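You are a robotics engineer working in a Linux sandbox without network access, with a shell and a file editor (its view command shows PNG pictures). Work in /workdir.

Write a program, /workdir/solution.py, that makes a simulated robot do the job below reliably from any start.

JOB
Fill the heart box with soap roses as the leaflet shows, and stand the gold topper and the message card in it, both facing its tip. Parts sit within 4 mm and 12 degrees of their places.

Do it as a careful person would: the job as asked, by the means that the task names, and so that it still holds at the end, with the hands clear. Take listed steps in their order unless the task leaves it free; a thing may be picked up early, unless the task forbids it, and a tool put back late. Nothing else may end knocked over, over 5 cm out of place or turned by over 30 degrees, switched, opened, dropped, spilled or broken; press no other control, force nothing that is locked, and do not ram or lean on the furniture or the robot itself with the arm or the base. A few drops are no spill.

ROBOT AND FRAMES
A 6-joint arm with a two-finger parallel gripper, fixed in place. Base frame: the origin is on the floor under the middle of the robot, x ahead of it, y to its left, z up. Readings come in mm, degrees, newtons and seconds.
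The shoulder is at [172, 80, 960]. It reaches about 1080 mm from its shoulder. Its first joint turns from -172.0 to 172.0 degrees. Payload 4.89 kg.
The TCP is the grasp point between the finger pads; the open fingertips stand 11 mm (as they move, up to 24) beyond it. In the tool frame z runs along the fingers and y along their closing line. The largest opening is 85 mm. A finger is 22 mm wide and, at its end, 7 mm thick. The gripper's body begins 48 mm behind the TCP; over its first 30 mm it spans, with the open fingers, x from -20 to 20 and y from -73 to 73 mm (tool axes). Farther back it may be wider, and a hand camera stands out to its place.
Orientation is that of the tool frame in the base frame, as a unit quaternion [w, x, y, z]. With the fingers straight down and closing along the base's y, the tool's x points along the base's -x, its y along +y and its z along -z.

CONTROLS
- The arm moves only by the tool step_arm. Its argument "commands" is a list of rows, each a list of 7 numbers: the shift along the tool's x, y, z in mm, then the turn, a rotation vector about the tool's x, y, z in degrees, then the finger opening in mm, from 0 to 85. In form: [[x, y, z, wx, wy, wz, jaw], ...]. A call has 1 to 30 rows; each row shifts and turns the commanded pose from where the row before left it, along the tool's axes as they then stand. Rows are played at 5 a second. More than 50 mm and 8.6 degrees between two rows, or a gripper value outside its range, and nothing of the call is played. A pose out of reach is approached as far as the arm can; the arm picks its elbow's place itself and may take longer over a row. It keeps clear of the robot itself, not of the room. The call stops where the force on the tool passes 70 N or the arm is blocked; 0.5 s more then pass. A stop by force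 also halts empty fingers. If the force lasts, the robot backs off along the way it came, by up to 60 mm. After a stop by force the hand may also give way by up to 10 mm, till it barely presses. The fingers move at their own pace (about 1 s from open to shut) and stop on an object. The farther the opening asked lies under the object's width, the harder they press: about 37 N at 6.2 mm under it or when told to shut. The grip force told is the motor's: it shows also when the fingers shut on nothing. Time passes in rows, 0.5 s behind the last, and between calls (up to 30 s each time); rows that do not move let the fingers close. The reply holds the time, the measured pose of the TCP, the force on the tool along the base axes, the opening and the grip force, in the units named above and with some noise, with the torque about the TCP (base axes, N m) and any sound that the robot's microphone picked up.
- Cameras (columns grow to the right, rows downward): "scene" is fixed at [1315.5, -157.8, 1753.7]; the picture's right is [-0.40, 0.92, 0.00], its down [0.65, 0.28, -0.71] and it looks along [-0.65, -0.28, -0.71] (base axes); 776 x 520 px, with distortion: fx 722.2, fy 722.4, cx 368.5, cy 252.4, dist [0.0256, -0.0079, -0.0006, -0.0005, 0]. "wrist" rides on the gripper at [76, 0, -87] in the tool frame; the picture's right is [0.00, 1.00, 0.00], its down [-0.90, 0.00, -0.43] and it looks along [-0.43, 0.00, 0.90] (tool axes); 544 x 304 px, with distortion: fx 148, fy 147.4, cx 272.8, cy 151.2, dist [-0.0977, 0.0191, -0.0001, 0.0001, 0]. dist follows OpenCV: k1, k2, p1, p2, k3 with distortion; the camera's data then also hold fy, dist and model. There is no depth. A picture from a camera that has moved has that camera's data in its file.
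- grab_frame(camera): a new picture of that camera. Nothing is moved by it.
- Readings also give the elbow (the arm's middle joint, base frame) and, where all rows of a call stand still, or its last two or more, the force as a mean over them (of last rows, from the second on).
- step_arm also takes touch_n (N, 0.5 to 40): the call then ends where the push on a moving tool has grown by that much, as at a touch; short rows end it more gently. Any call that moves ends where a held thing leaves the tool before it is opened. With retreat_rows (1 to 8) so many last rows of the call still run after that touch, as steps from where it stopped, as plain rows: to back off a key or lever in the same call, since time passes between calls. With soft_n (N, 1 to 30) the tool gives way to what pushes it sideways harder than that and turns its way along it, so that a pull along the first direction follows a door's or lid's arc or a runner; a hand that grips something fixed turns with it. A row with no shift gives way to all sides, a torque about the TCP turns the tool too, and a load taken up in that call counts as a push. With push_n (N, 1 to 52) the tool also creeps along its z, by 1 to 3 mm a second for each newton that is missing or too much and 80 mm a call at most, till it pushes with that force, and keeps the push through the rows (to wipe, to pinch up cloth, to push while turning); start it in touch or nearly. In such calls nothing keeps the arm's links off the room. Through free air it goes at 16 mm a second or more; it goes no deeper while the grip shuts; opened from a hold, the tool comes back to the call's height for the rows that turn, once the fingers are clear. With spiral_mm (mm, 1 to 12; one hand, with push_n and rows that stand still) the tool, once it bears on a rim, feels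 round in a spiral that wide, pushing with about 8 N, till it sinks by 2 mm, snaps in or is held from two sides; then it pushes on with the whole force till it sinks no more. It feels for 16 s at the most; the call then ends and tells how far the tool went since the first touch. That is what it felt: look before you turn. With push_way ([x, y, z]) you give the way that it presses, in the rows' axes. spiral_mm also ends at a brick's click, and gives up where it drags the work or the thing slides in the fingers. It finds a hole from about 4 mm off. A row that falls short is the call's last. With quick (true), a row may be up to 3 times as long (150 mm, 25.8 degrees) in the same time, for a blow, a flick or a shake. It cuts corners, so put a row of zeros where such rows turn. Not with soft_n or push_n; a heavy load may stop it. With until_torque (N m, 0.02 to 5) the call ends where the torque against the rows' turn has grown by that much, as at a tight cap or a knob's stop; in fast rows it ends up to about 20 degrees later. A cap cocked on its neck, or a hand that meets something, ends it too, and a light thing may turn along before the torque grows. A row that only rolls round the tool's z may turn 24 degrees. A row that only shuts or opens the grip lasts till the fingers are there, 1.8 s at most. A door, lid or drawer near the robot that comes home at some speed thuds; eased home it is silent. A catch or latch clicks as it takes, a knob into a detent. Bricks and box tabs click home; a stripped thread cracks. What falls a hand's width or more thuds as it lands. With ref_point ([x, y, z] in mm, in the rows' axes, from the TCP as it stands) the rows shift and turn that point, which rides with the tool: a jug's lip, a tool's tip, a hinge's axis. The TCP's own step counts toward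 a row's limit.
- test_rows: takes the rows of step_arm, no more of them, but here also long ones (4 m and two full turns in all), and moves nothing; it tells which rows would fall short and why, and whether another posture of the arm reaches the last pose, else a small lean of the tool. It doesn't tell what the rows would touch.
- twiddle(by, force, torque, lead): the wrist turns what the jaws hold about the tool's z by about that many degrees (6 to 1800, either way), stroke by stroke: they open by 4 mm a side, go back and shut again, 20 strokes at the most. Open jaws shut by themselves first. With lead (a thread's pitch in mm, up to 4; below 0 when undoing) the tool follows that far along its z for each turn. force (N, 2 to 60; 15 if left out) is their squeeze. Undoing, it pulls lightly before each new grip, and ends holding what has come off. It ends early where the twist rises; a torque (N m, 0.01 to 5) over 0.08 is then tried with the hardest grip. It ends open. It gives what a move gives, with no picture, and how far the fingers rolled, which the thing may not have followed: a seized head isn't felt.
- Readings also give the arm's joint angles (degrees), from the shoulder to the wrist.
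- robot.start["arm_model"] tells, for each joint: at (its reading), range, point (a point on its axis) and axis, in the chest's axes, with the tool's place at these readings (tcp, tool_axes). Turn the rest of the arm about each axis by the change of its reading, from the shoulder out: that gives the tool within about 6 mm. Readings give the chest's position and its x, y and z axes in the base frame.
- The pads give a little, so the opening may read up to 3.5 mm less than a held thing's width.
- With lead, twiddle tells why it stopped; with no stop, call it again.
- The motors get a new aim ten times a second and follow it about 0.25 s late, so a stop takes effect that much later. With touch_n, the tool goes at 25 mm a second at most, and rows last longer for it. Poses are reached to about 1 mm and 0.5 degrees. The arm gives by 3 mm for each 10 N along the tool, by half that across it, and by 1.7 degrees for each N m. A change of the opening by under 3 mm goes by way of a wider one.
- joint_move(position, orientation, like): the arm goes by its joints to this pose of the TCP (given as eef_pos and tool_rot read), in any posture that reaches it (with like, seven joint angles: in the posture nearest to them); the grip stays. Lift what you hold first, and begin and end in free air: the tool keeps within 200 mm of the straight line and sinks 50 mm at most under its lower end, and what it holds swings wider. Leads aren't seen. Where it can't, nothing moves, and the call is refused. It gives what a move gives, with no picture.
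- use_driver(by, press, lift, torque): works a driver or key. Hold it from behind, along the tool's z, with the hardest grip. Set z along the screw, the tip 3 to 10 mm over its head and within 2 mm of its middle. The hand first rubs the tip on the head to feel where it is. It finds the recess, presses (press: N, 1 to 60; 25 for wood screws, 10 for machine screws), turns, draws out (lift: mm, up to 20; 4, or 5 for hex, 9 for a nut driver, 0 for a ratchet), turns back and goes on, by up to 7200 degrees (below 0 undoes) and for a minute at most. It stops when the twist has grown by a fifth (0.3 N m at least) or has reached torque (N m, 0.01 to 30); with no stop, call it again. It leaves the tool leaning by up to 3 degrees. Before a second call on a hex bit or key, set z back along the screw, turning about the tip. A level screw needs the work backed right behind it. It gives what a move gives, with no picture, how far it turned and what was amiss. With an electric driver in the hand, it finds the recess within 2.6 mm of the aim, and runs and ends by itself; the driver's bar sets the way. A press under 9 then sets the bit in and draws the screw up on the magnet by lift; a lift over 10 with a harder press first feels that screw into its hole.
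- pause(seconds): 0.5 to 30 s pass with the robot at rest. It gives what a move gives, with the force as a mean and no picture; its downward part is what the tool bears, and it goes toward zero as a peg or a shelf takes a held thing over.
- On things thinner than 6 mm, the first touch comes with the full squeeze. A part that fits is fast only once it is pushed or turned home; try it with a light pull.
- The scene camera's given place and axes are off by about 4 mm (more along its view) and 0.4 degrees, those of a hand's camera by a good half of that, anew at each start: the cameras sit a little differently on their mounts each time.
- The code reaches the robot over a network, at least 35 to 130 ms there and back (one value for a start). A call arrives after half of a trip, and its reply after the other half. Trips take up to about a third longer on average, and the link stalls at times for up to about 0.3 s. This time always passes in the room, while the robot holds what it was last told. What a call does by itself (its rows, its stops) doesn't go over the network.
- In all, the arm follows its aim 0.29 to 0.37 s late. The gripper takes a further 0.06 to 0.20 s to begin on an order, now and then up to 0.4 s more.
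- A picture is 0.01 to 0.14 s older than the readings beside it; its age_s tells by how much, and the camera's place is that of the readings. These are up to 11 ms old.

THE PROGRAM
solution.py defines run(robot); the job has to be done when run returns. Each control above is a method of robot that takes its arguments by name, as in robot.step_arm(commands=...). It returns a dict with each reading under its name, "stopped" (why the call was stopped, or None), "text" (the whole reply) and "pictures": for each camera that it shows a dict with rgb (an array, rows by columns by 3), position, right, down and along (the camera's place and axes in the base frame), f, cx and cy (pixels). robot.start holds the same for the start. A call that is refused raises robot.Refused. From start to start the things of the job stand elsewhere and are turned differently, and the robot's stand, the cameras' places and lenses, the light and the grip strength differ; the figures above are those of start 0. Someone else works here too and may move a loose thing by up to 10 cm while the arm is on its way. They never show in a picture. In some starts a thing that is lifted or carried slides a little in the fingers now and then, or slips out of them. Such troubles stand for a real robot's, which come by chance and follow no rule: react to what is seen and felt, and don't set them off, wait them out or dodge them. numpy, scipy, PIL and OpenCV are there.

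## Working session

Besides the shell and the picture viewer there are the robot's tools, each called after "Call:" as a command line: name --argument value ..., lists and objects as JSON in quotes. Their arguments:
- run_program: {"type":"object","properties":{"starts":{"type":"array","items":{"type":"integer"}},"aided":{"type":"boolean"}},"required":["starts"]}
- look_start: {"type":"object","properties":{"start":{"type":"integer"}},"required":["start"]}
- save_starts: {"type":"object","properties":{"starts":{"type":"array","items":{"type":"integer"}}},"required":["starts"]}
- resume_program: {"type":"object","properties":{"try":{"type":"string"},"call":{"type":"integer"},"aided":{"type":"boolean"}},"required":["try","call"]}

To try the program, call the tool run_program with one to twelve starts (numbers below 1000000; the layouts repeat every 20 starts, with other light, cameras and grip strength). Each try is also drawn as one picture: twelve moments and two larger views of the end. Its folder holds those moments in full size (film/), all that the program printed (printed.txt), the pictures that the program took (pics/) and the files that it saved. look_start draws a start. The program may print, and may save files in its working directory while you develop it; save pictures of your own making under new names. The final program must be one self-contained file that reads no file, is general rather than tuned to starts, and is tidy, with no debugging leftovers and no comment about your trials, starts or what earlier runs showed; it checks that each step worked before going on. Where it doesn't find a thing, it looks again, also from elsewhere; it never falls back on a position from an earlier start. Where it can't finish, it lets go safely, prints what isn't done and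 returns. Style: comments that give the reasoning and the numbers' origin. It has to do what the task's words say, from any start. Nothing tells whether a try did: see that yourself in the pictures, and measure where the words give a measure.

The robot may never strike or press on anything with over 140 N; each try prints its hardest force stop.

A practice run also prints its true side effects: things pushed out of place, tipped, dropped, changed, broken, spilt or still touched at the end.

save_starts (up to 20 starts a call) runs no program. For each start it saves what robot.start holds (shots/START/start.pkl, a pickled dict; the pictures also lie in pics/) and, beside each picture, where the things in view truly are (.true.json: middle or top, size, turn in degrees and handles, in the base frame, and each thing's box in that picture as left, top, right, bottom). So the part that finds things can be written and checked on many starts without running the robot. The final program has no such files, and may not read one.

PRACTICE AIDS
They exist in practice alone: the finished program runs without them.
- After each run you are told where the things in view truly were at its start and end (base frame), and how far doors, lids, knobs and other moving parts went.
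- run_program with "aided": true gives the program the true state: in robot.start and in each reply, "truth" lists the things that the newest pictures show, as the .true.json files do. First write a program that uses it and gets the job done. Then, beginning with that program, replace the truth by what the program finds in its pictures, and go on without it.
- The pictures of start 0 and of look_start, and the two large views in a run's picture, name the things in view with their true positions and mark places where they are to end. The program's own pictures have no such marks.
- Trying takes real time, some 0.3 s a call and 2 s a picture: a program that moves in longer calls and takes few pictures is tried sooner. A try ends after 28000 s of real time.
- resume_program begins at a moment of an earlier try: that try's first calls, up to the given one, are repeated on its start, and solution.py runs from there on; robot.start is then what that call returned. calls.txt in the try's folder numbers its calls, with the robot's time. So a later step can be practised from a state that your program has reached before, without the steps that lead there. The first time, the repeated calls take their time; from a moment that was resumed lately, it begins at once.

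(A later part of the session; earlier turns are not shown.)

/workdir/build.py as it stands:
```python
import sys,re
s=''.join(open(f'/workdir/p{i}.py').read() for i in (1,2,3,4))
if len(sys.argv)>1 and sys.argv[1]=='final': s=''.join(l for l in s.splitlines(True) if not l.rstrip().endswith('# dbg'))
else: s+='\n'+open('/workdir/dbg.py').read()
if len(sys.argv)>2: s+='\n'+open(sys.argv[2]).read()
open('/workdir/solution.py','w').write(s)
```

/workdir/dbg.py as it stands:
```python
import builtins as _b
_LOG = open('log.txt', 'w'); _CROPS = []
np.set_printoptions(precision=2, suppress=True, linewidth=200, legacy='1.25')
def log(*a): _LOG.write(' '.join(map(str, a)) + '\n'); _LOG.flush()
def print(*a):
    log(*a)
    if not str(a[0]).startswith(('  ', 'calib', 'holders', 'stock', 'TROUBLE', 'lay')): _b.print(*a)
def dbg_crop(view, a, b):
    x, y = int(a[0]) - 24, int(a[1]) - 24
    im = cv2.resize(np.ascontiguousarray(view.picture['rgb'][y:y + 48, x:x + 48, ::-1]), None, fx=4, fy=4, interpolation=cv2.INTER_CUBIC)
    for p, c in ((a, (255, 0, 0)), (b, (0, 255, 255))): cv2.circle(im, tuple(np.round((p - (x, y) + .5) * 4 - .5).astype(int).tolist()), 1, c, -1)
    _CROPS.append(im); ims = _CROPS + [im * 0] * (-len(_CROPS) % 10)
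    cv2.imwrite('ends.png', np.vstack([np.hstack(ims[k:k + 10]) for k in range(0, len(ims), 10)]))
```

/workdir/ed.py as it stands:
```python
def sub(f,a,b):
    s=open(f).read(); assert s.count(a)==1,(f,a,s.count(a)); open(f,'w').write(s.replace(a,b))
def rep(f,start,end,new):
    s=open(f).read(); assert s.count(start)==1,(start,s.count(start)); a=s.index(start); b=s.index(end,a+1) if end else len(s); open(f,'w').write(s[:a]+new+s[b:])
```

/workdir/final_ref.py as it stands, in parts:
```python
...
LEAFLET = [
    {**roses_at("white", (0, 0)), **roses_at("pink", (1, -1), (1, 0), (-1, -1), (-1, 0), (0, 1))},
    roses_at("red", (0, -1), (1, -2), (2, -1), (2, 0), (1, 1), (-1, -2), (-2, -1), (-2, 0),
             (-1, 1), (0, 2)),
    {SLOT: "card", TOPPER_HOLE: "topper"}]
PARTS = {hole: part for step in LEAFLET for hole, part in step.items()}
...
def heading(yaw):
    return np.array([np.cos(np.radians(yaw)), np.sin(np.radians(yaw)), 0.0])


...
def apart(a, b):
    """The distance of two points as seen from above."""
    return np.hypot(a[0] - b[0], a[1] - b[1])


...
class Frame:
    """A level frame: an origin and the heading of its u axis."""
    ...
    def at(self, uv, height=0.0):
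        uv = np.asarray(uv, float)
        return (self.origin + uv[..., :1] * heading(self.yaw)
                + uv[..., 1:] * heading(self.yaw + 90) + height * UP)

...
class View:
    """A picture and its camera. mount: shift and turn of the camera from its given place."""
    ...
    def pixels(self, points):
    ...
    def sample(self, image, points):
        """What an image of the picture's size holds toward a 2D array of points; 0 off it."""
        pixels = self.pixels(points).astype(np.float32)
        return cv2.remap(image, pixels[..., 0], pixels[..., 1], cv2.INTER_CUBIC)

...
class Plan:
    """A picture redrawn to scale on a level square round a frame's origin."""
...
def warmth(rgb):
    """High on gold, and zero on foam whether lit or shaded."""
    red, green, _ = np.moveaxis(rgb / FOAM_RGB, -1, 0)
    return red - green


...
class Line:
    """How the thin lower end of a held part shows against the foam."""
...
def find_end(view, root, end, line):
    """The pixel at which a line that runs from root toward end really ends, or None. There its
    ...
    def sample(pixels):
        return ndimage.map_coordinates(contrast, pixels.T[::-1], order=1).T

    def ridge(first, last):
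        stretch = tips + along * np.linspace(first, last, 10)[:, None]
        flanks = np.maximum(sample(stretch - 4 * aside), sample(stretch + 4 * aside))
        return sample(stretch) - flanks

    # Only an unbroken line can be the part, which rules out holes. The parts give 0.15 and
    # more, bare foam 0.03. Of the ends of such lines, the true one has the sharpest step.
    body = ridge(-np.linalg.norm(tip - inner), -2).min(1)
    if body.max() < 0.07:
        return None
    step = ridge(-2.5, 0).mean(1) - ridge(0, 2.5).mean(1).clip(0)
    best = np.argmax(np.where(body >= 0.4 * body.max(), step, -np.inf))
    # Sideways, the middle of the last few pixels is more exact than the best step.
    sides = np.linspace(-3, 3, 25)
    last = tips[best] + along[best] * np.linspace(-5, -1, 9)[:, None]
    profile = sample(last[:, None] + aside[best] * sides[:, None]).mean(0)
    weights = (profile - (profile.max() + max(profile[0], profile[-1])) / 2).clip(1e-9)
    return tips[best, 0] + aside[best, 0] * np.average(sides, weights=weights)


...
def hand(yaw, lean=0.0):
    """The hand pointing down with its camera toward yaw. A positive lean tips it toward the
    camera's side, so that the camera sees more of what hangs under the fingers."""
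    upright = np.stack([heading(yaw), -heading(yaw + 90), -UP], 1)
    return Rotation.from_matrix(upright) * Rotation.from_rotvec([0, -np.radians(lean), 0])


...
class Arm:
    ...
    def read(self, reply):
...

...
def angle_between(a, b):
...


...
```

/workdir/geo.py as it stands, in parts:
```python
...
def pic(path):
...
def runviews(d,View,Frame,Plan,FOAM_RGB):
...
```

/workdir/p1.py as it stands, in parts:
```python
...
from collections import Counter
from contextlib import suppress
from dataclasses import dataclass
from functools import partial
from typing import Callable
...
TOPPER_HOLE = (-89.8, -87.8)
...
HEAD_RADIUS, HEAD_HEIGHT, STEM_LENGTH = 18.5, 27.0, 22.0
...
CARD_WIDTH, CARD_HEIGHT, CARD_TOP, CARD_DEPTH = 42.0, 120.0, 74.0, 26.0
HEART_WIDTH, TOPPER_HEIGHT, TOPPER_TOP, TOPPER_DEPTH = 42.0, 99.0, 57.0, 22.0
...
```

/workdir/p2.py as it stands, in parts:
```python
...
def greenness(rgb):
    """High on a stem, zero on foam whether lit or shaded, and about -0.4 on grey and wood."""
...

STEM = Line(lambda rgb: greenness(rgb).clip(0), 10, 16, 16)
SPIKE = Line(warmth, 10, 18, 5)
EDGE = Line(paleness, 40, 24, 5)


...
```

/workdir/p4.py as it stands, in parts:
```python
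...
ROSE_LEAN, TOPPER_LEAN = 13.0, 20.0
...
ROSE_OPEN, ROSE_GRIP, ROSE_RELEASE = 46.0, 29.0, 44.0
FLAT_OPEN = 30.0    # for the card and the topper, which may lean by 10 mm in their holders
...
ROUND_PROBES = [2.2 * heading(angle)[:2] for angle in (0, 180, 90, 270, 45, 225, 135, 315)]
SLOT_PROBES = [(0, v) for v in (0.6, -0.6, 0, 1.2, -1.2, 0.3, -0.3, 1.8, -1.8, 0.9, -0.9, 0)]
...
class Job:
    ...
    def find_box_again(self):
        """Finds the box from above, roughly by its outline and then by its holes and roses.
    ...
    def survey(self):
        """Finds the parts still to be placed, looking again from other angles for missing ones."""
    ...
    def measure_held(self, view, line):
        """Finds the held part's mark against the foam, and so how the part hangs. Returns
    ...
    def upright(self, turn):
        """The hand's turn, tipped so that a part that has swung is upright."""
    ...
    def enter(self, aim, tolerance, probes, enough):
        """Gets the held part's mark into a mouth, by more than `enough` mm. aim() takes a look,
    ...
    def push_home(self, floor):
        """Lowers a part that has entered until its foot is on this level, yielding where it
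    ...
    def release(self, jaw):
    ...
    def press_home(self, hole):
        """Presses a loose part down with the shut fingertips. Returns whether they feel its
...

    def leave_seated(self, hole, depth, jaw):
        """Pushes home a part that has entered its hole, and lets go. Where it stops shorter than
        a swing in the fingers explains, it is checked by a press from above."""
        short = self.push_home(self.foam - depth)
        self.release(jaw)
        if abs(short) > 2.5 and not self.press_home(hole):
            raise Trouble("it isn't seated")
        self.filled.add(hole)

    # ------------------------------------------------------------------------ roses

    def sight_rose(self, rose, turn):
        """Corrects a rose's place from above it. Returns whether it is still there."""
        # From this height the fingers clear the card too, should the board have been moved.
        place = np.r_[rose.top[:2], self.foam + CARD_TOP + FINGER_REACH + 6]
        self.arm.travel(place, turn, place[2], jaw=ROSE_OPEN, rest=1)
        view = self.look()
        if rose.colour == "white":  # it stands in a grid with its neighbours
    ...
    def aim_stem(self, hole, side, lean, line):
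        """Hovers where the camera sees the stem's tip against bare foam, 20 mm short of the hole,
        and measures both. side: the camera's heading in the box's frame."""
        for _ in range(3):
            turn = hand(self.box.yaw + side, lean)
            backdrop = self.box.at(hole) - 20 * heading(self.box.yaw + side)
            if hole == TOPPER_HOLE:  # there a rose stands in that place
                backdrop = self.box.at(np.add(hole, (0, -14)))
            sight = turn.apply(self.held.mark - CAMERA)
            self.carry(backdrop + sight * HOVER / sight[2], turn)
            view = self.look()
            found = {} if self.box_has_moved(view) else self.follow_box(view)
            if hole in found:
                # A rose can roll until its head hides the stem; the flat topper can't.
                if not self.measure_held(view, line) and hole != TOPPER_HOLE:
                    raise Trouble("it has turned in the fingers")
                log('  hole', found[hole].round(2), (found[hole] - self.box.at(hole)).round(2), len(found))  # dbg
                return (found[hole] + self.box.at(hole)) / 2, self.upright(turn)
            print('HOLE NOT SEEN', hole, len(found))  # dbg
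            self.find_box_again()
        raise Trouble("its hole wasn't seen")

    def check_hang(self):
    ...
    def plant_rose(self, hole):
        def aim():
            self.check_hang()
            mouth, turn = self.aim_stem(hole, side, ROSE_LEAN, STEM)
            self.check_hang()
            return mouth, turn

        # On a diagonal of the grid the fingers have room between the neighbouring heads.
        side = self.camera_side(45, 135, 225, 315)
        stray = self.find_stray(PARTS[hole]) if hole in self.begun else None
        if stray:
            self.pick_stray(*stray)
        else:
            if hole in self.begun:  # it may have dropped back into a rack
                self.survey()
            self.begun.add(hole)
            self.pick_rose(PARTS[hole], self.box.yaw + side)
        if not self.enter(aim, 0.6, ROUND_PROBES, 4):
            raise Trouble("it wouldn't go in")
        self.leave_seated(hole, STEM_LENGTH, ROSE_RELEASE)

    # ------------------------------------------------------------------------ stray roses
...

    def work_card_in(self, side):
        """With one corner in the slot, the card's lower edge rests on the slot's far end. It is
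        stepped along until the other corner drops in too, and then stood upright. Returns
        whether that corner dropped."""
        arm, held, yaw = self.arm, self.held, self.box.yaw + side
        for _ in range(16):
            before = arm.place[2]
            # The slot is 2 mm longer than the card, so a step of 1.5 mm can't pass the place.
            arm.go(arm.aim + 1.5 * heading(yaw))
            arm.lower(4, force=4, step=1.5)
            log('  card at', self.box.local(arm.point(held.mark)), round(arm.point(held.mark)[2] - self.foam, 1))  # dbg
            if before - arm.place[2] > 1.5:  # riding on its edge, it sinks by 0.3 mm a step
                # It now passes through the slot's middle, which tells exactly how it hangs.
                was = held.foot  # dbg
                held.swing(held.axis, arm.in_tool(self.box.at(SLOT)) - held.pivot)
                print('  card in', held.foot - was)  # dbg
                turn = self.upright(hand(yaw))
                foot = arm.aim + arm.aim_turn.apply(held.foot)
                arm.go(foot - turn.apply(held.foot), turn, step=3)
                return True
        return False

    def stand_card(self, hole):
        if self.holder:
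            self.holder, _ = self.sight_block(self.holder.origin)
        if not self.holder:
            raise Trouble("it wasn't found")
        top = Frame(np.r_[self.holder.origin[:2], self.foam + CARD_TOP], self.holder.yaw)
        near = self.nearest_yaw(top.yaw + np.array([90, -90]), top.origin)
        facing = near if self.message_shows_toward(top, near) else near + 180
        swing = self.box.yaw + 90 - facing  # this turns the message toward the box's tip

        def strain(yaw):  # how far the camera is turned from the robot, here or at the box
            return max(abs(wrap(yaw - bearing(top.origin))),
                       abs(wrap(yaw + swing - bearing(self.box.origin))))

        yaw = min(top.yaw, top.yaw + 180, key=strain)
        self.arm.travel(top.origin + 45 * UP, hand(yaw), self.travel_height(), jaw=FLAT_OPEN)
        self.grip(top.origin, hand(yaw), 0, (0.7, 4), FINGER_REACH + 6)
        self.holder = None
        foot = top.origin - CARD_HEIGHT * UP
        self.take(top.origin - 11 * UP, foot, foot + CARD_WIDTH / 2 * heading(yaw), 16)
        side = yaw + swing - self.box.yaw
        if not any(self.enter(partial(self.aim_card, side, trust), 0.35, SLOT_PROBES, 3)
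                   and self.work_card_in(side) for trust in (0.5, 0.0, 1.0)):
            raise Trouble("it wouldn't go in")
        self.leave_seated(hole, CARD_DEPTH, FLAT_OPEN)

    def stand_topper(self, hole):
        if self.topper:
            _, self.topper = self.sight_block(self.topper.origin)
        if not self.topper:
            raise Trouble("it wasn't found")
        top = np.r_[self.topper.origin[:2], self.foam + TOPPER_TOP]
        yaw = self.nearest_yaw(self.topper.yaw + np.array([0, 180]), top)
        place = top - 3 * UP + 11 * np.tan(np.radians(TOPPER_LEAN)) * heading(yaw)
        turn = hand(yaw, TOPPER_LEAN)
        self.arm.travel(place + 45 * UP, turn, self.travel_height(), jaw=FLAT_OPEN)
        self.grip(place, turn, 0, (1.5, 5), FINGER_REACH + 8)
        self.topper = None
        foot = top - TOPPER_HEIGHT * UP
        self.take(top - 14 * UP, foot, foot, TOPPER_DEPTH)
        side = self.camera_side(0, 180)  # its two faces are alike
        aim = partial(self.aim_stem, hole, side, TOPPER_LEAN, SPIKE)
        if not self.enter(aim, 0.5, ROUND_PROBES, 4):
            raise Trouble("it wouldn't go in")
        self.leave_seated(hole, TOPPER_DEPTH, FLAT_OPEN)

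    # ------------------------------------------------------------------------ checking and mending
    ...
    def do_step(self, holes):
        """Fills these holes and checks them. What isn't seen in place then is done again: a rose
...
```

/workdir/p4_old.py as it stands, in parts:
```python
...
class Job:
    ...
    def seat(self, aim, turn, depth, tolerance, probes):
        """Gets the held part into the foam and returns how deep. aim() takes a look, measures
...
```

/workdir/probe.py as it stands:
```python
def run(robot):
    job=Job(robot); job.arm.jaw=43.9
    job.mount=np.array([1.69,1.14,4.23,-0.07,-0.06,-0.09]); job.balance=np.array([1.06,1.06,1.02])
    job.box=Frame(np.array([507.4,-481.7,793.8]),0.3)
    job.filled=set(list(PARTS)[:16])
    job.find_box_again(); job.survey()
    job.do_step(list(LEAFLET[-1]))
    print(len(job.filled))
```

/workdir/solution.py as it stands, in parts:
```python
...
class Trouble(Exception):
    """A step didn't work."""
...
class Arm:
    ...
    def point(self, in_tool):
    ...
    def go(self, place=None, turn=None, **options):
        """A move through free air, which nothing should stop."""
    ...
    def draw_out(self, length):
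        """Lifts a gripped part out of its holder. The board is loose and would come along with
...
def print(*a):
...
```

```bash
cd /workdir && python3 - <<'E'
from ed import *
sub('p2.py','''    def ridge(first, last):
        stretch = tips + along * np.linspace(first, last, 10)[:, None]
        flanks = np.maximum(sample(stretch - 4 * aside), sample(stretch + 4 * aside))
        return sample(stretch) - flanks
''','''    def stretch(first, last, side=0):
        return sample(tips + along * np.linspace(first, last, 10)[:, None] + side * aside)

    def flanks(first, last):
        return np.maximum(stretch(first, last, -4), stretch(first, last, 4))
''')
sub('p2.py','''    body = ridge(-np.linalg.norm(tip - inner), -2).min(1)
''','''    seen = -np.linalg.norm(tip - inner)
    body = (stretch(seen, -2) - flanks(seen, -2)).min(1)
''')
sub('p2.py','''    step = ridge(-2.5, 0).mean(1) - ridge(0, 2.5).mean(1).clip(0)
''','''    # Both sides of a step are set against the line's flanks, or a collar would pass for an end.
    ground = flanks(-2.5, 0).mean(1)
    step = stretch(-2.5, 0).mean(1) - np.maximum(stretch(0, 2.5).mean(1), ground)
''')
E
python3 build.py final; cp solution.py new_ref.py; cat > t2.py <<'E'
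import pickle,numpy as np,cv2,sys
import final_ref as O, new_ref as N
from scipy.spatial.transform import Rotation as R
T=pickle.load(open('T.pkl','rb')); I=[]
t=O.hand(0,20); place=-3*O.UP+11*np.tan(np.radians(20))*O.heading(0)
piv,foot=t.inv().apply(np.array([-14*O.UP,-99*O.UP])-place)
for name,p,m,bal,pl,q,z in T:
    turn=R.from_quat(q); res=[]
    for S in (O,N):
        v=S.View(p,m,bal); res.append(S.find_end(v,pl+turn.apply(piv),pl+turn.apply(foot),S.SPIKE))
    a=v.pixels(pl+turn.apply(foot)); x,y=int(a[0])-12,int(a[1])-14
    im=cv2.resize(np.ascontiguousarray(p['rgb'][y:y+32,x:x+24,::-1]),None,fx=5,fy=5,interpolation=cv2.INTER_CUBIC)
    im=np.clip(im*1.3,0,255).astype(np.uint8)
    for pt,c,dx in zip(res,((0,0,255),(255,255,0)),(-1,1)):
        if pt is not None:
            u=np.round((pt-(x,y)+.5)*5-.5).astype(int); cv2.line(im,(int(u[0]),int(u[1])),(int(u[0]+14*dx),int(u[1])),c,1)
    cv2.putText(im,name.split('start')[1],(1,10),0,.38,(255,255,255),1); I.append(im)
    print(name[9:],*[None if r is None else (r-a).round(1) for r in res],end=' | ')
I+=[I[0]*0]*(-len(I)%10); cv2.imwrite('v/t2.png',np.vstack([np.hstack(I[k:k+10]) for k in range(0,len(I),10)]))
E
python3 t2.py
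```

```text
0/517 [ 0.6 12.4] [-1.   6.8] | 1/480 [-0.2  1.3] [-0.8  8. ] | 4/539 [ 0.5 13.1] [ 0.1 -0.7] | 3/496 [ 0.3 14.3] [-0.7  1.2] | 4/534 [ 0.4 13.1] [-0.2  4.5] | 6/450 [-0.4  1.4] [-0.4  1.4] | 47/631 [-0.3 -1.2] [-0.3 -0.8] | 48/695 [-0.1  0.7] [-0.2  0.9] | 49/460 [-0.1  1. ] [-0.1  1.4] | 50/479 [-0.   0.9] [-0.6  7.7] | 51/676 [ 0.4 13.2] [-0.6  6.2] | 52/472 [-0.5  1. ] [-0.5  1. ] | 40/497 [-0.4 -0.9] [-0.5 -0.7] | 41/490 [-0.1 -0.7] [-0.1 -0.3] | 42/520 [-0.1  0.3] [-0.4  7.2] | 43/489 [-0.3 -0.5] [-0.9  6.1] | 44/1000 [-0.2  1.3] [-0.2  1.5] | 45/485 [-0.5  2.1] [-0.5  2.5] | 46/529 [-0.3 -0.5] [-0.3 -0.1] | 53/559 [-0.   1.1] [-0.9  8.9] | 54/505 [-0.6 -0.3] [-0.7  0.1] | 55/511 [-0.1 -0.4] [-0.1  0.4] | 56/522 [ 0.  14.2] [-0.3 -0. ] | 56/536 [-0.1 14.2] [-1.3  6.1] | 56/556 [-0.1 14.2] [-0.1 14.2] | 56/582 [-0.1 14.2] [-0.1 12.7] | 57/483 [-0.3  0.6] [-0.3  0.8] | 58/503 [-0.4 -0. ] [-1.1  6.6] | 58/514 [-0.7  2. ] [-1.1  6.6] | 59/496 [ 0.4 14.8] [-0.5  7.6] | 59/506 [-0.9  6.2] [-0.7  7.6] | 59/521 [-0.6  7.4] [-0.6  7.6] | 59/553 [-0.6  7.4] [-0.6  7.6] | 60/465 [-0.4  1.8] [-0.4  2. ] | 61/548 [-0.1  0.5] [-0.6  7.3] | 62/503 [-0.3  1.1] [-0.3  1.5] | 63/539 [-0.6  2.4] [-0.9  9.2] | 64/476 [ 0.1 14.1] [-1.1  6.5] | 65/501 [-0.2  0.3] [-0.2  0.9] | 
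```

View /workdir/v/t2.png

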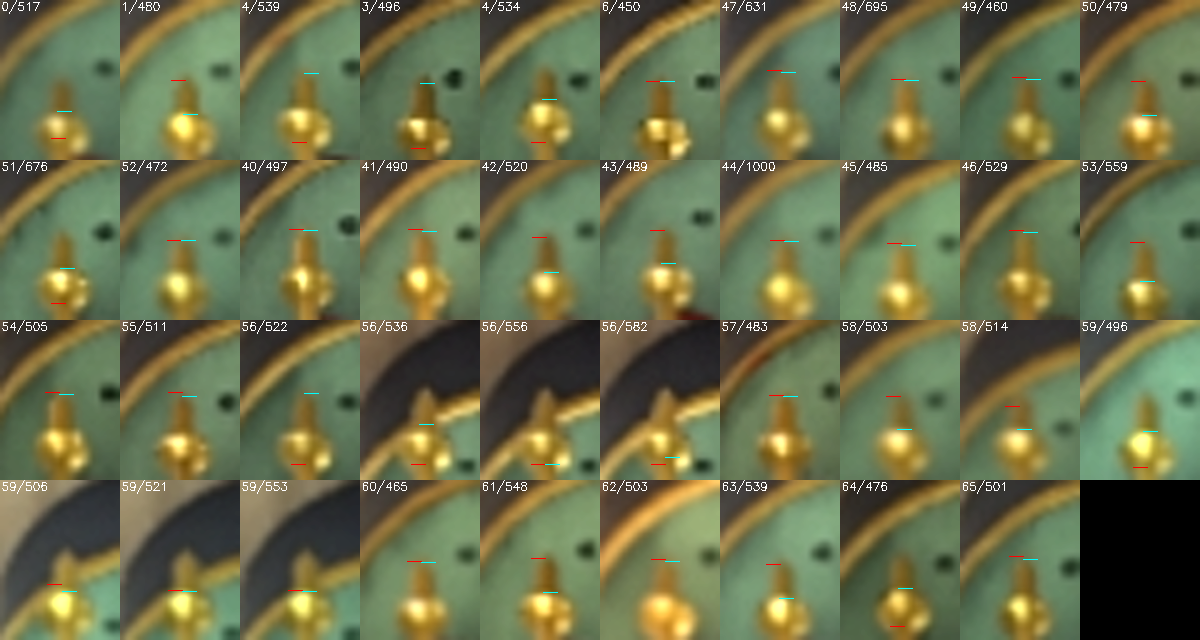

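```bash
cd /workdir && cat > t3.py <<'E'
import pickle,numpy as np,cv2,sys
import new_ref as S
from scipy.spatial.transform import Rotation as R
from scipy import ndimage
T=pickle.load(open('T.pkl','rb'))
t=S.hand(0,20); place=-3*S.UP+11*np.tan(np.radians(20))*S.heading(0)
piv,foot=t.inv().apply(np.array([-14*S.UP,-99*S.UP])-place)
def ratio(rgb):
    r,g,_=np.moveaxis(rgb/S.FOAM_RGB,-1,0); return (r-g)/(r+g+.2)
C={'c.2':lambda x:S.warmth(x).clip(0,.2),'c.3':lambda x:S.warmth(x).clip(0,.3),'c.4':lambda x:S.warmth(x).clip(0,.4),'ratio':ratio,'ratio.2':lambda x:ratio(x).clip(0,.2)}
lv=[]
for k,f in C.items():
    E=[]
    for name,p,m,bal,pl,q,z in T:
        turn=R.from_quat(q); v=S.View(p,m,bal); a=v.pixels(pl+turn.apply(foot))
        r=S.find_end(v,pl+turn.apply(piv),pl+turn.apply(foot),S.Line(f,10,18,5))
        E.append(np.nan if r is None else (r-a)[1])
        if k=='c.2': lv.append(S.warmth(v.rgb)[int(a[1])+4,int(a[0])-2:int(a[0])+3].max())
    print(k,' '.join('%.1f'%e for e in E))
print(np.round(lv,2))
E
python3 t3.py
```

```text
c.2 -0.2 0.2 -1.7 -0.3 -2.5 0.2 -2.1 -0.7 0.2 -0.1 -1.4 -0.4 -1.9 -1.3 -1.1 -1.4 0.3 0.9 -1.1 -0.1 -1.1 -0.6 -1.0 -3.9 13.4 13.8 -0.6 -0.8 0.8 -0.2 14.8 -3.0 -3.0 0.8 -0.3 0.9 1.1 -0.7 -0.1
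c.3 0.8 1.1 -1.1 0.6 -1.7 0.8 -1.3 -0.1 1.0 0.7 -1.0 0.2 -1.5 -0.7 -0.4 -0.6 1.1 1.5 -0.7 0.5 -0.7 0.0 -0.2 13.4 13.4 13.2 -0.0 -0.2 0.6 0.4 13.6 -2.4 -2.4 1.4 0.5 1.5 1.7 0.3 0.5
c.4 0.8 1.3 -0.7 1.2 -1.7 1.4 -1.0 0.7 1.4 1.1 -0.4 0.8 -1.1 -0.3 0.1 -0.4 1.5 2.1 -0.1 0.9 -0.3 0.4 -0.0 13.2 13.4 12.5 0.4 -0.0 1.6 0.8 13.2 -1.8 -1.8 1.8 0.7 1.5 2.4 0.5 0.9
ratio 1.0 1.3 -0.7 0.7 -1.3 1.4 -1.2 0.7 1.4 1.1 -0.6 1.0 -0.7 -0.3 0.3 -0.3 1.3 2.3 -0.1 1.1 -0.1 0.2 -0.0 11.5 11.5 11.7 0.8 -0.0 1.2 0.8 12.2 12.4 12.4 2.0 0.7 1.5 2.4 -0.1 0.9
ratio.2 1.0 1.3 -0.7 0.7 -1.3 1.0 -1.2 0.5 1.0 1.1 -0.6 0.8 -0.9 -0.5 0.1 -0.3 1.3 2.3 -0.1 1.1 -0.3 0.2 -0.0 11.8 12.0 12.0 0.6 -0.0 1.4 0.8 12.6 12.8 12.8 1.8 0.5 1.5 2.4 -0.1 0.7
[0.3  0.33 0.36 0.33 0.32 0.4  0.47 0.43 0.37 0.32 0.4  0.46 0.56 0.42
 0.39 0.34 0.34 0.41 0.42 0.45 0.54 0.4  0.37 0.45 0.43 0.49 0.5  0.34
 0.39 0.35 0.48 0.43 0.42 0.4  0.32 0.27 0.33 0.35 0.39]
```

```bash
cd /workdir && python3 - <<'E'
import cv2,glob,numpy as np
I=[]
for s in (56,59):
    f=sorted(glob.glob(f'runs/025_start{s}/film/*.png'))[-1]; im=cv2.imread(f); print(im.shape)
    a=cv2.imread(f'runs/025_start{s}/film.png')[600:1000]; I.append(im)
cv2.imwrite('v/e.png',np.hstack(I))
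E
n=$(grep -n "card in" runs/025_start56/log.txt | head -1 | cut -d: -f1); tail -n +$n runs/025_start56/log.txt | grep -n -A16 "enter 17" | cut -c1-150
```

```text
(400, 640, 3)
(400, 640, 3)
113:enter 17 try 8
114-   mv 732.5 [ 416.2 -567.8  867. ] [-0.5  0.1 19.6] w 2.8 28.0 [0.2, 0.0, 1.7] [-0.01, 0.07, 0.02] stopped in row 3: the force on the tool chang
115-   mv 733.9 [ 415.7 -567.7  886.6] [0.1 0.  0. ] w 2.8 28.1 [-0.1, -0.4, 0.9] [-0.02, 0.04, -0.01] None
116-binds [-0.1 -0.4  0.9] [-0.02  0.04 -0.01]
117-   mv 735.0 [ 415.7 -567.8  886.6] [0.8 0.7 0.1] w 2.8 27.6 [0.0, 0.4, -0.5] [-0.03, 0.0, -0.02] None
118-   mv 736.4 [ 415.7 -567.8  868.6] [ 0.7  0.3 18.1] w 2.8 27.6 [0.4, 0.4, 0.9] [0.05, 0.02, -0.03] stopped in row 4: the force on the tool chang
119-   mv 737.9 [ 416.4 -567.5  886.7] [-0.8  0.9  0.1] w 2.8 27.7 [0.1, -0.2, -0.1] [-0.01, 0.01, -0.01] None
120-binds [ 0.1 -0.2 -0.1] [-0.01  0.01 -0.01]
121-   mv 738.9 [ 416.4 -567.6  886.7] [-0.   0.5  0.1] w 2.8 27.5 [-0.1, 0.3, -0.6] [0.02, 0.02, 0.01] None
122-   mv 740.5 [ 416.4 -567.6  868.6] [ 0.1  0.1 18.1] w 2.8 28.0 [0.0, 0.5, 1.8] [0.0, 0.06, 0.0] stopped in row 5: the force on the tool chang
123-   mv 742.0 [ 416.5 -567.5  886.7] [0.1 0.1 0. ] w 2.8 27.6 [-0.8, -0.3, 1.3] [0.02, 0.03, 0.0] None
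124-binds [-0.8 -0.3  1.3] [0.02 0.03 0.  ]
125-   mv 743.0 [ 416.3 -567.6  886.7] [0.3 0.2 0. ] w 2.8 27.8 [-0.2, 0.6, 1.4] [-0.02, 0.05, -0.01] None
126-  short 16.0
127-seat 17 short 16.0 swung 16.4
128-   mv 744.5 [ 416.3 -567.6  886.7] [0.3 0.2 0. ] w 30.0 0.1 [-0.4, 0.6, 0.0] [0.01, -0.04, -0.01] None
129-   mv 746.0 [ 416.3 -567.6  922.7] [ 0.  -0.   0.5] w 30.0 0.1 [0.2, -0.2, 0.2] [-0.03, -0.03, -0.02] None
```

View /workdir/v/e.png

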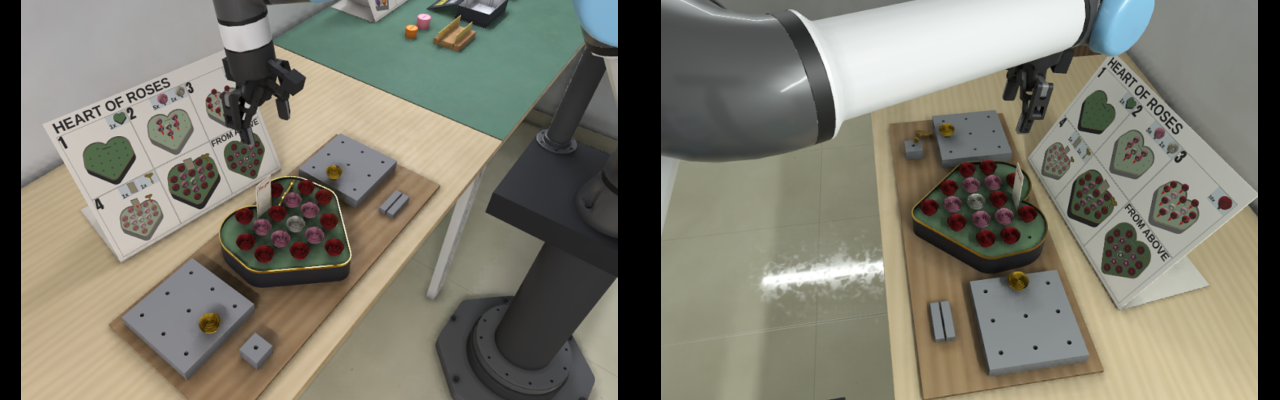

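```bash
cd /workdir && grep -h "^  short" runs/0{14,15,17,18,19,20,21,22,23,25}_*/log.txt | awk '$2>3.5||$2<-2.5{printf "%s ",$2}'; echo; python3 - <<'E'
from ed import *
sub('p1.py','from contextlib import suppress\n','from contextlib import suppress\nfrom copy import copy\n')
sub('p2.py','''STEM = Line(lambda rgb: greenness(rgb).clip(0), 10, 16, 16)
SPIKE = Line(warmth, 10, 18, 5)
''','''STEM = Line(lambda rgb: greenness(rgb).clip(0), 10, 16, 16)
# The spike's warmth is about 0.35. Its collar glints and would outshine it.
SPIKE = Line(lambda rgb: warmth(rgb).clip(0, 0.35), 10, 18, 5)
''')
rep('p4.py','    def leave_seated(self','    # ------------------------------------------------------------------------ roses','''    def seat(self, hole, depth, jaw, ways):
        """Tries ways to get the held part's end into its hole, till it can be pushed home, and
        lets go. Each way starts from how the part was gripped, in case a measurement misled."""
        as_gripped = copy(self.held)
        for way in ways:
            short = self.push_home(self.foam - depth) if way() else np.inf
            if short < 9:  # a slide in the fingers explains this much; beyond it, it isn't in
                self.release(jaw)
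                if abs(short) > 2.5 and not self.press_home(hole):
                    raise Trouble("it isn't seated")
                self.filled.add(hole)
                return
            print('WAY FAILED', round(short, 1))  # dbg
            self.arm.draw_out(max(self.foam - self.arm.point(self.held.foot)[2], 0) + 10)
            self.held = copy(as_gripped)
        raise Trouble("it wouldn't go in")

''')
sub('p4.py','''        and measures both. side: the camera's heading in the box's frame."""''','''        and measures the hole and, given its line, the tip. side: the camera's heading in the
        box's frame."""''')
sub('p4.py','''                if not self.measure_held(view, line) and hole != TOPPER_HOLE:''','''                if line and not self.measure_held(view, line) and hole != TOPPER_HOLE:''')
sub('p4.py','''        def aim():
            self.check_hang()
            mouth, turn = self.aim_stem(hole, side, ROSE_LEAN, STEM)
            self.check_hang()
            return mouth, turn

''','''        def aim():
            self.check_hang()
            mouth, turn = self.aim_stem(hole, side, ROSE_LEAN, STEM)
            self.check_hang()
            return mouth, turn

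''')
sub('p4.py','''        if not self.enter(aim, 0.6, ROUND_PROBES, 4):
            raise Trouble("it wouldn't go in")
        self.leave_seated(hole, STEM_LENGTH, ROSE_RELEASE)
''','''        self.seat(hole, STEM_LENGTH, ROSE_RELEASE, [partial(self.enter, aim, 0.6, ROUND_PROBES, 4)])
''')
sub('p4.py','''        if not any(self.enter(partial(self.aim_card, side, trust), 0.35, SLOT_PROBES, 3)
                   and self.work_card_in(side) for trust in (0.5, 0.0, 1.0)):
            raise Trouble("it wouldn't go in")
        self.leave_seated(hole, CARD_DEPTH, FLAT_OPEN)
''','''        ways = [partial(self.enter_card, side, trust) for trust in (0.5, 0.0, 1.0)]
        self.seat(hole, CARD_DEPTH, FLAT_OPEN, ways)
''')
sub('p4.py','''    def work_card_in(self, side):
        """With one corner in the slot, the card's lower edge rests on the slot's far end. It is
        stepped along until the other corner drops in too, and then stood upright. Returns
        whether that corner dropped."""
''','''    def enter_card(self, side, trust):
        """Gets one corner of the tipped card into the slot, where its lower edge comes to rest
        on the slot's far end. It is stepped along until the other corner drops in too, and then
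        stood upright. Returns whether both corners went in."""
        if not self.enter(partial(self.aim_card, side, trust), 0.35, SLOT_PROBES, 3):
            return False
''')
sub('p4.py','''        aim = partial(self.aim_stem, hole, side, TOPPER_LEAN, SPIKE)
        if not self.enter(aim, 0.5, ROUND_PROBES, 4):
            raise Trouble("it wouldn't go in")
        self.leave_seated(hole, TOPPER_DEPTH, FLAT_OPEN)
''','''        aims = [partial(self.aim_stem, hole, side, TOPPER_LEAN, line)
                for line in (SPIKE, None, SPIKE)]
        ways = [partial(self.enter, aim, 0.5, ROUND_PROBES, 4) for aim in aims]
        self.seat(hole, TOPPER_DEPTH, FLAT_OPEN, ways)
''')
E
sed -n '/^def find_end/,/^def stray_marks/p' p2.py; python3 build.py final; cp solution.py new_ref.py; python3 t2.py | tr '|' '\n' | awk '{print $1,$(NF-1),$NF}' | tr '\n' ' '; cat c3.py | head -30
```

```text
6.4 4.3 16.0 
def find_end(view, root, end, line):
    """The pixel at which a line that runs from root toward end really ends, or None. There its
    last stretch stands out most from its flanks, and what lies beyond it least."""
    contrast = line.contrast(view.rgb)
    tip, base, inner = view.pixels([end, root, end + unit(root - end) * line.length])
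    scale = view.lens[0, 0] / np.linalg.norm(end - view.eye)
    shifts = [np.arange(-reach * scale, reach * scale, 0.2) for reach in (line.roll, line.swing)]
    tips = tip + np.stack(np.meshgrid(*shifts), -1).reshape(-1, 1, 2)
    along = (tips - base) / np.linalg.norm(tips - base, axis=-1, keepdims=True)
    aside = along[..., ::-1] * (1, -1)

    def sample(pixels):
        return ndimage.map_coordinates(contrast, pixels.T[::-1], order=1).T

    def stretch(first, last, side=0):
        return sample(tips + along * np.linspace(first, last, 10)[:, None] + side * aside)

    def flanks(first, last):
        return np.maximum(stretch(first, last, -4), stretch(first, last, 4))

    # Only an unbroken line can be the part, which rules out holes. The parts give 0.15 and
    # more, bare foam 0.03. Of the ends of such lines, the true one has the sharpest step.
    seen = -np.linalg.norm(tip - inner)
    body = (stretch(seen, -2) - flanks(seen, -2)).min(1)
    log('  body', round(float(body.max()), 3))  # dbg
    if body.max() < 0.07:
        return None
    # Both sides of a step are set against the line's flanks, or a collar would pass for an end.
    ground = flanks(-2.5, 0).mean(1)
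    step = stretch(-2.5, 0).mean(1) - np.maximum(stretch(0, 2.5).mean(1), ground)
    best = np.argmax(np.where(body >= 0.4 * body.max(), step, -np.inf))
    # Sideways, the middle of the last few pixels is more exact than the best step.
    sides = np.linspace(-3, 3, 25)
    last = tips[best] + along[best] * np.linspace(-5, -1, 9)[:, None]
    profile = sample(last[:, None] + aside[best] * sides[:, None]).mean(0)
    weights = (profile - (profile.max() + max(profile[0], profile[-1])) / 2).clip(1e-9)
    return tips[best, 0] + aside[best, 0] * np.average(sides, weights=weights)


def stray_marks(view, colour, standing, racks, scale):
0/517 [-0.3 0.8] 1/480 [-0.2 1.3] 4/539 0.1 -0.7] 3/496 [-0.7 1.2] 4/534 0.2 -1.7] 6/450 [-0.4 1.2] 47/631 [-0.3 -1.2] 48/695 [-0.1 0.3] 49/460 [-0.1 1.2] 50/479 [-0.1 1.1] 51/676 [-0.2 -0.8] 52/472 [-0.5 0.6] 40/497 [-0.3 -1.3] 41/490 [-0. -0.5] 42/520 [-0. -0.1] 43/489 [-0.3 -0.4] 44/1000 [-0.2 1.5] 45/485 [-0.4 1.7] 46/529 [-0.3 -0.3] 53/559 [-0. 0.7] 54/505 [-0.5 -0.5] 55/511 [-0.1 0.2] 56/522 -0. ] 56/536 13. ] 56/556 [-0.1 12.8] 56/582 [-0. 12.9] 57/483 [-0.2 0.2] 58/503 -0. ] 58/514 [-0.6 0.8] 59/496 [-0.3 0.8] 59/506 0.2 13.7] 59/521 0. -2.2] 59/553 0. -2.2] 60/465 [-0.4 1.6] 61/548 [-0.1 0.7] 62/503 [-0.3 1.5] 63/539 [-0.6 2.2] 64/476 [-0.7 0.5] 65/501 [-0.2 0.7] from geo import *
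import glob, pickle
exec(''.join(open(f'p{i}.py').read() for i in (1,2,3)))
B=[]
def log(*a): B.append(a[1])
np.set_printoptions(precision=2,suppress=True,linewidth=220)
for f,c,bal,eye,axes,tcp,x in pickle.load(open('C.pkl','rb')):
    v=View(c,balance=bal); v.eye,v.axes=eye,axes
    end=tcp+21*x-120*UP; r=[]
    for L in (EDGE,):
        p=find_end(v,end+109*UP,end,L); r.append(None if p is None else p-v.pixels(end))
    print(f[5:17],r,B[-2:])awk: cmd. line:1: (FILENAME=- FNR=40) fatal: attempt to access field -1
```

```bash
cd /workdir && cat > t4.py <<'E'
import glob,re,json,numpy as np
from geo import pic
import final_ref as O, new_ref as S
from scipy.spatial.transform import Rotation as R
T=np.array([[0,1,0],[-0.9,0,-0.43],[-0.43,0,0.9]]).T; T/=np.linalg.norm(T,axis=0)
t=S.hand(0,13); place=11*np.tan(np.radians(13))*S.heading(0)
rp,rf=t.inv().apply(np.array([-11*S.UP,-49*S.UP])-place)
D={'rose':[],'card':[]}
for d in sorted(glob.glob('runs/02[35]_start*')+glob.glob('runs/017_start*')):
    l=[x for x in open(d+'/log.txt') if x.startswith('calib')][-1]
    n=list(map(float,re.findall(r'-?\d+\.?\d*',l))); m=np.array(n[:6]); box=S.Frame(np.array(n[6:9]),n[9])
    F=sorted(glob.glob(d+'/pics/*wrist.json'),key=lambda f:int(f.split('/')[-1].split('_')[0]))
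    bal=S.FOAM_RGB/np.median(S.Plan(S.View(pic(F[1][:-4]+'png'),m),box,60,2).rgb.reshape(-1,3),0)
    for f in F[8:]:
        c=json.load(open(f)); G=np.stack([c['right'],c['down'],c['along']],1)
        turn=R.from_matrix(G@np.linalg.inv(T)); pl=np.array(c['position'])-turn.apply(S.CAMERA)
        lean=S.angle_between(turn.apply(S.UP),-S.UP); h=pl[2]-box.origin[2]
        if abs(lean-13)<2 and abs(h-84)<6 and S.apart(pl,box.origin)<140: k,a,b,L='rose',rp,rf,'STEM'
        elif lean<2 and abs(h-155)<6 and S.apart(pl,box.at(S.SLOT))<25: k,a,b,L='card',(21,0,11),(21,0,120),'EDGE'
        else: continue
        p=pic(f[:-4]+'png'); r=[X.find_end(X.View(p,m,bal),pl+turn.apply(a),pl+turn.apply(b),getattr(X,L)) for X in (O,S)]
        if r[0] is None or r[1] is None: print(f,r); continue
        e=r[1]-r[0]; D[k].append(e)
        if np.linalg.norm(e)>0.9: print(k,f[5:],e.round(1),(r[1]-S.View(p,m).pixels(pl+turn.apply(b))).round(1))
for k,v in D.items(): print(k,len(v),np.mean(v,0).round(2),np.std(v,0).round(2))
E
python3 t4.py
```

```text
runs/017_start48/pics/289_wrist.json [None, None]
runs/017_start51/pics/369_wrist.json [None, None]
rose 017_start52/pics/122_wrist.json [0.2 1.2] [0.2 1.7]
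rose 023_start41/pics/279_wrist.json [0.2 1. ] [ 1.2 -0.5]
rose 023_start42/pics/393_wrist.json [0.3 1.2] [ 0.4 -0.2]
rose 023_start53/pics/107_wrist.json [0.4 1.5] [-7.4  2.1]
rose 023_start53/pics/279_wrist.json [0.2 1.2] [0.2 1.3]
rose 023_start53/pics/358_wrist.json [0.2 1.2] [0.2 0.1]
rose 023_start53/pics/422_wrist.json [0.2 0.9] [1.3 0.8]
rose 025_start58/pics/381_wrist.json [0.1 1. ] [0.1 0.4]
rose 025_start59/pics/394_wrist.json [0.2 1.4] [0.6 2.2]
rose 025_start61/pics/046_wrist.json [0.1 1. ] [0.2 2. ]
rose 025_start61/pics/238_wrist.json [0.2 1.4] [0.4 0.4]
rose 429 [0.03 0.16] [0.06 0.26]
card 47 [0.   0.02] [0.01 0.11]
```

```bash
cd /workdir && python3 - <<'E'
from ed import *
rep('p2.py','    # Both sides of a step are set','    best = np.argmax(np.where(body','''    # Where the flanks rise ahead, the line isn't ending but widening into a collar.
    ground = np.minimum(flanks(-2.5, 0), flanks(0, 2.5))
    step = ((stretch(-2.5, 0) - flanks(-2.5, 0)).mean(1)
            - (stretch(0, 2.5) - ground).mean(1).clip(0))
''')
E
python3 build.py final; cp solution.py new_ref.py; python3 t4.py; python3 t2.py | tr '|' '\n' | sed 's/\[[^]]*\] //' | tr '\n' ' '
```

```text
runs/017_start48/pics/289_wrist.json [None, None]
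runs/017_start51/pics/369_wrist.json [None, None]
rose 429 [0.   0.02] [0.02 0.08]
card 47 [0.   0.02] [0.01 0.07]
0/517 [-0.3  0.4]   1/480 [-0.2  1.3]   4/539 [ 0.2 -0.7]   3/496 [-0.6  0.5]   4/534 [ 0.2 -1.7]   6/450 [-0.4  1. ]   47/631 [-0.3 -1.4]   48/695 [-0.1  0.1]   49/460 [-0.1  1. ]   50/479 [-0.   0.9]   51/676 [-0.2 -0.8]   52/472 [-0.5  0.4]   40/497 [-0.3 -1.5]   41/490 [-0.  -0.7]   42/520 [-0.   0.1]   43/489 [-0.3 -0.5]   44/1000 [-0.2  1.3]   45/485 [-0.4  1.5]   46/529 [-0.3 -0.5]   53/559 [0.  0.7]   54/505 [-0.5 -0.7]   55/511 [-0.1  0.2]   56/522 [-0.2 -0.2]   56/536 [-0.1 14.2]   56/556 [-0.1 14.1]   56/582 [-0.  13.1]   57/483 [-0.2  0.2]   58/503 [-0.4 -0. ]   58/514 [-0.6  0.8]   59/496 [-0.2  0.6]   59/506 [ 0.2 13.6]   59/521 [ 0.  -2.2]   59/553 [ 0.  -2.2]   60/465 [-0.4  1.4]   61/548 [-0.1  0.5]   62/503 [-0.3  1.1]   63/539 [-0.6  2.2]   64/476 [-0.6 -0.1]   65/501 [-0.2  0.5]   
```

```bash
cd /workdir && cat > mkprobe.py <<'E'
import sys,re,numpy as np
from geo import *; import new_ref as S
d='runs/'+sys.argv[1]; L=open(d+'/log.txt').read().splitlines()
V,box,F=runviews(d,S.View,S.Frame,S.Plan,S.FOAM_RGB); bal=V[3].rgb.mean((0,1))/V[3].picture['rgb'].mean((0,1))
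n=list(map(float,re.findall(r'-?\d+\.?\d*',[x for x in L if x.startswith('calib')][-1])))
k=[i for i,l in enumerate(L) if 'card in' in l][0]; k=[i for i in range(k,len(L)) if L[i].startswith('  short')][0]+2
t=L[k].split()[1]; print([c for c in open(d+'/calls.txt') if f' {t} s' in c])
open('probe.py','w').write(f'''
def run(robot):
    job=Job(robot); job.arm.jaw=30
    job.mount=np.array({n[:6]}); job.balance=np.array({bal.tolist()})
    job.box=Frame(np.array({n[6:9]}),{n[9]})
    job.filled=set(list(PARTS)[:17])
    job.find_box_again(); job.survey()
    job.do_step(list(LEAFLET[-1]))
    print(len(job.filled))
''' + (open(sys.argv[2]).read() if len(sys.argv)>2 else ''))
E
cat > inj.py <<'E'
_fe=find_end; _N=[0]
def find_end(view, root, end, line):
    r=_fe(view,root,end,line); _N[0]+=1
    return view.pixels(end)+(0,14 if _N[0]==1 else 0.5) if _N[0]<=4 else r
E
python3 mkprobe.py 025_start56 && python3 build.py dev probe.py
```

```text
['457 631.9 s step_arm\n']
```

Call:
resume_program --try "025_start56" --call 457

```text
start 56: the program ran to its end; ended at 698 s after 46 calls; force stops 0; side effects: none; picture: runs/026_start56/film.png
truly, at the start (base frame, mm): red soap rose middle [700.0, -580.0, 776.0], turned 180.0 degrees; red soap rose middle [816.0, -580.0, 776.0], turned 180.0 degrees; red soap rose middle [758.0, -522.0, 776.0], turned 180.0 degrees; pink soap rose middle [758.0, -580.0, 776.0], turned 180.0 degrees; red soap rose middle [700.0, -464.0, 776.0], turned 180.0 degrees; pink soap rose middle [816.0, -522.0, 776.0], turned 180.0 degrees; red soap rose middle [816.0, -464.0, 776.0], turned 180.0 degrees; red soap rose middle [262.0, -580.0, 776.0], turned 180.0 degrees; pink soap rose middle [320.0, -580.0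, 776.0], turned 180.0 degrees; white soap rose middle [700.0, -522.0, 776.0], turned 180.0 degrees; pink soap rose middle [262.0, -522.0, 776.0], turned 180.0 degrees; red soap rose middle [204.0, -580.0, 776.0], turned 180.0 degrees; red soap rose middle [204.0, -522.0, 776.0], turned 180.0 degrees; pink soap rose middle [262.0, -464.0, 776.0], turned 180.0 degrees; red soap rose middle [320.0, -464.0, 776.0], turned 180.0 degrees; red soap rose middle [204.0, -464.0, 776.0], turned 180.0 degrees
truly, at the end (base frame, mm): red soap rose middle [600.0, -525.0, 796.0], turned -179.0 degrees; red soap rose middle [504.0, -386.0, 796.0], turned -180.0 degrees; red soap rose middle [600.0, -479.0, 796.0], turned -179.0 degrees; pink soap rose middle [459.0, -480.0, 796.0], turned -178.0 degrees; red soap rose middle [554.0, -573.0, 796.0], turned -134.0 degrees; pink soap rose middle [505.0, -433.0, 796.0], turned -179.0 degrees; red soap rose middle [412.0, -481.0, 796.0], turned -179.0 degrees; red soap rose middle [552.0, -432.0, 796.0], turned 165.0 degrees; pink soap rose middle [553.0, -526.0, 796.0], turned -179.0 degrees; white soap rose middle [506.0, -480.0, 796.0], turned -179.0 degrees; pink soap rose middle [459.0, -527.0, 796.0], turned -179.0 degrees; red soap rose middle [458.0, -433.0, 796.0], turned -180.0 degrees; red soap rose middle [412.0, -528.0, 796.0], turned -179.0 degrees; pink soap rose middle [553.0, -479.0, 796.0], turned 121.0 degrees; red soap rose middle [506.0, -527.0, 796.0], turned -118.0 degrees; red soap rose middle [460.0, -575.0, 796.0], turned -179.0 degrees
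BOX MOVED Frame(origin=array([ 506.76, -479.73,  794.2 ]), yaw=1.1017796114478995)
18
```

```bash
cd /workdir && grep -v "^   mv\|white\|holder" runs/026_start56/log.txt | cut -c1-120; python3 mkprobe.py 025_start59 inj.py && python3 build.py dev probe.py
```

```text
  box again 0.41 16 [1.44 0.83 0.  ] -1.1 from before [-4.44  5.17  0.  ] 0.91
BOX MOVED Frame(origin=array([ 506.76, -479.73,  794.2 ]), yaw=1.1017796114478995)
  topper score 0.67 Frame(origin=array([ 736.66, -379.75,  844.2 ]), yaw=-180.0)
stock yy Frame(origin=array([ 285.25, -380.  ,  762.2 ]), yaw=-179.70000000000002) Frame(origin=array([ 736.66, -379.75,
  topper score 0.7 Frame(origin=array([ 737.16, -379.75,  844.2 ]), yaw=-180.0)
  moved? 0.274 0.274
  body 0.303
  foot moved [ 0.96  0.43 -0.36]
  hole [ 419.07 -569.08  794.2 ] [0. 0. 0.] 1
  aimed [-0.35 -0.29  2.31]
  offered [-0.4 -0.3 -6.3]
  short -0.1
  box again 0.4 15 [0.52 0.27 0.  ] -1.0 from before [-0.52 -0.27  0.  ] -0.07
  message 0.96 1.228
  topper score 0.56 Frame(origin=array([ 417.44, -569.74,  864.2 ]), yaw=-177.0)
  topper at (array([-1.01, -0.48]), 2.0)
18
['433 670.8 s step_arm\n']
```

Call:
resume_program --try "025_start59" --call 433

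```text
start 59: the program ran to its end; ended at 830 s after 115 calls; force stops 0; side effects: none; picture: runs/027_start59/film.png
truly, at the start (base frame, mm): red soap rose middle [700.0, -580.0, 776.0], turned 180.0 degrees; red soap rose middle [816.0, -580.0, 776.0], turned 180.0 degrees; red soap rose middle [758.0, -522.0, 776.0], turned 180.0 degrees; pink soap rose middle [758.0, -580.0, 776.0], turned 180.0 degrees; red soap rose middle [700.0, -464.0, 776.0], turned 180.0 degrees; pink soap rose middle [816.0, -522.0, 776.0], turned 180.0 degrees; red soap rose middle [816.0, -464.0, 776.0], turned 180.0 degrees; red soap rose middle [262.0, -580.0, 776.0], turned 180.0 degrees; pink soap rose middle [320.0, -580.0, 776.0], turned 180.0 degrees; white soap rose middle [700.0, -522.0, 776.0], turned 180.0 degrees; pink soap rose middle [262.0, -522.0, 776.0], turned 180.0 degrees; red soap rose middle [204.0, -580.0, 776.0], turned 180.0 degrees; red soap rose middle [204.0, -522.0, 776.0], turned 180.0 degrees; pink soap rose middle [262.0, -464.0, 776.0], turned 180.0 degrees; red soap rose middle [320.0, -464.0, 776.0], turned 180.0 degrees; red soap rose middle [204.0, -464.0, 776.0], turned 180.0 degrees
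truly, at the end (base frame, mm): red soap rose middle [597.0, -527.0, 796.0], turned -180.0 degrees; red soap rose middle [502.0, -386.0, 796.0], turned 180.0 degrees; red soap rose middle [597.0, -480.0, 796.0], turned 180.0 degrees; pink soap rose middle [456.0, -481.0, 796.0], turned -180.0 degrees; red soap rose middle [550.0, -574.0, 796.0], turned 120.0 degrees; pink soap rose middle [502.0, -434.0, 796.0], turned 180.0 degrees; red soap rose middle [409.0, -481.0, 796.0], turned -180.0 degrees; red soap rose middle [549.0, -434.0, 796.0], turned 165.0 degrees; pink soap rose middle [550.0, -528.0, 796.0], turned 180.0 degrees; white soap rose middle [503.0, -481.0, 796.0], turned -180.0 degrees; pink soap rose middle [456.0, -527.0, 796.0], turned 136.0 degrees; red soap rose middle [455.0, -433.0, 796.0], turned 180.0 degrees; red soap rose middle [409.0, -528.0, 796.0], turned -179.0 degrees; pink soap rose middle [550.0, -480.0, 796.0], turned 120.0 degrees; red soap rose middle [503.0, -527.0, 796.0], turned -120.0 degrees; red soap rose middle [456.0, -574.0, 796.0], turned 180.0 degrees
BOX MOVED Frame(origin=array([ 502.47, -480.12,  794.1 ]), yaw=-0.10565170106600402)
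WAY FAILED inf
18
```

```bash
cd /workdir && grep -v "^   mv\|white\|holder\|aimed\|moved?" runs/027_start59/log.txt | cut -c1-120
```

```text
  box again 0.43 16 [1.03 1.02 0.  ] 0.1 from before [-7.03  4.98  0.  ] 0.26
BOX MOVED Frame(origin=array([ 502.47, -480.12,  794.1 ]), yaw=-0.10565170106600402)
  topper score 0.74 Frame(origin=array([ 734.53, -379.86,  844.1 ]), yaw=-180.0)
stock yy None Frame(origin=array([ 734.53, -379.86,  844.1 ]), yaw=-180.0)
  topper score 0.75 Frame(origin=array([ 734.53, -379.86,  844.1 ]), yaw=-180.0)
  body 0.264
  foot moved [-19.53  -0.15   4.56]
  hole [ 412.98 -568.88  794.1 ] [ 0.  0. -0.] 1
  offered [ 0.5  0.3 -2.1]
  body 0.318
  foot moved [-0.71 -0.    0.08]
  hole [ 413.01 -569.16  794.1 ] [ 0.  0. -0.] 1
  offered [-0.6 -0.2 -2.6]
  offered [-0.3 -0.4 -2.5]
  offered [-0.4  0.  -2.4]
  body 0.316
  foot moved [-0.71 -0.    0.07]
  hole [ 413.13 -568.95  794.1 ] [ 0. -0. -0.] 1
  offered [-0.3 -0.2 -2.6]
  offered [-1.1 -0.8 -2.4]
  offered [-0.2 -0.1 -2.6]
  offered [ 1.3 -0.2 -2.5]
  body 0.306
  foot moved [-0.71 -0.01  0.06]
  hole [ 413.17 -568.8   794.1 ] [0. 0. 0.] 1
  offered [ 0.9 -0.5 -2.7]
  offered [-0.3  0.8 -2.7]
WAY FAILED inf
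  hole [ 413.43 -568.79  794.1 ] [-0.  0. -0.] 1
  offered [-0.1 -0.4 -8.4]
  short -0.1
  box again 0.42 15 [ 0.47 -0.91  0.  ] 0.0 from before [-0.47  0.91  0.  ] 0.06
  message 0.95 1.195
  topper score 0.65 Frame(origin=array([ 411.55, -569.47,  864.1 ]), yaw=-181.0)
  topper at (array([-1.5, -1.5]), -1.0)
18
```

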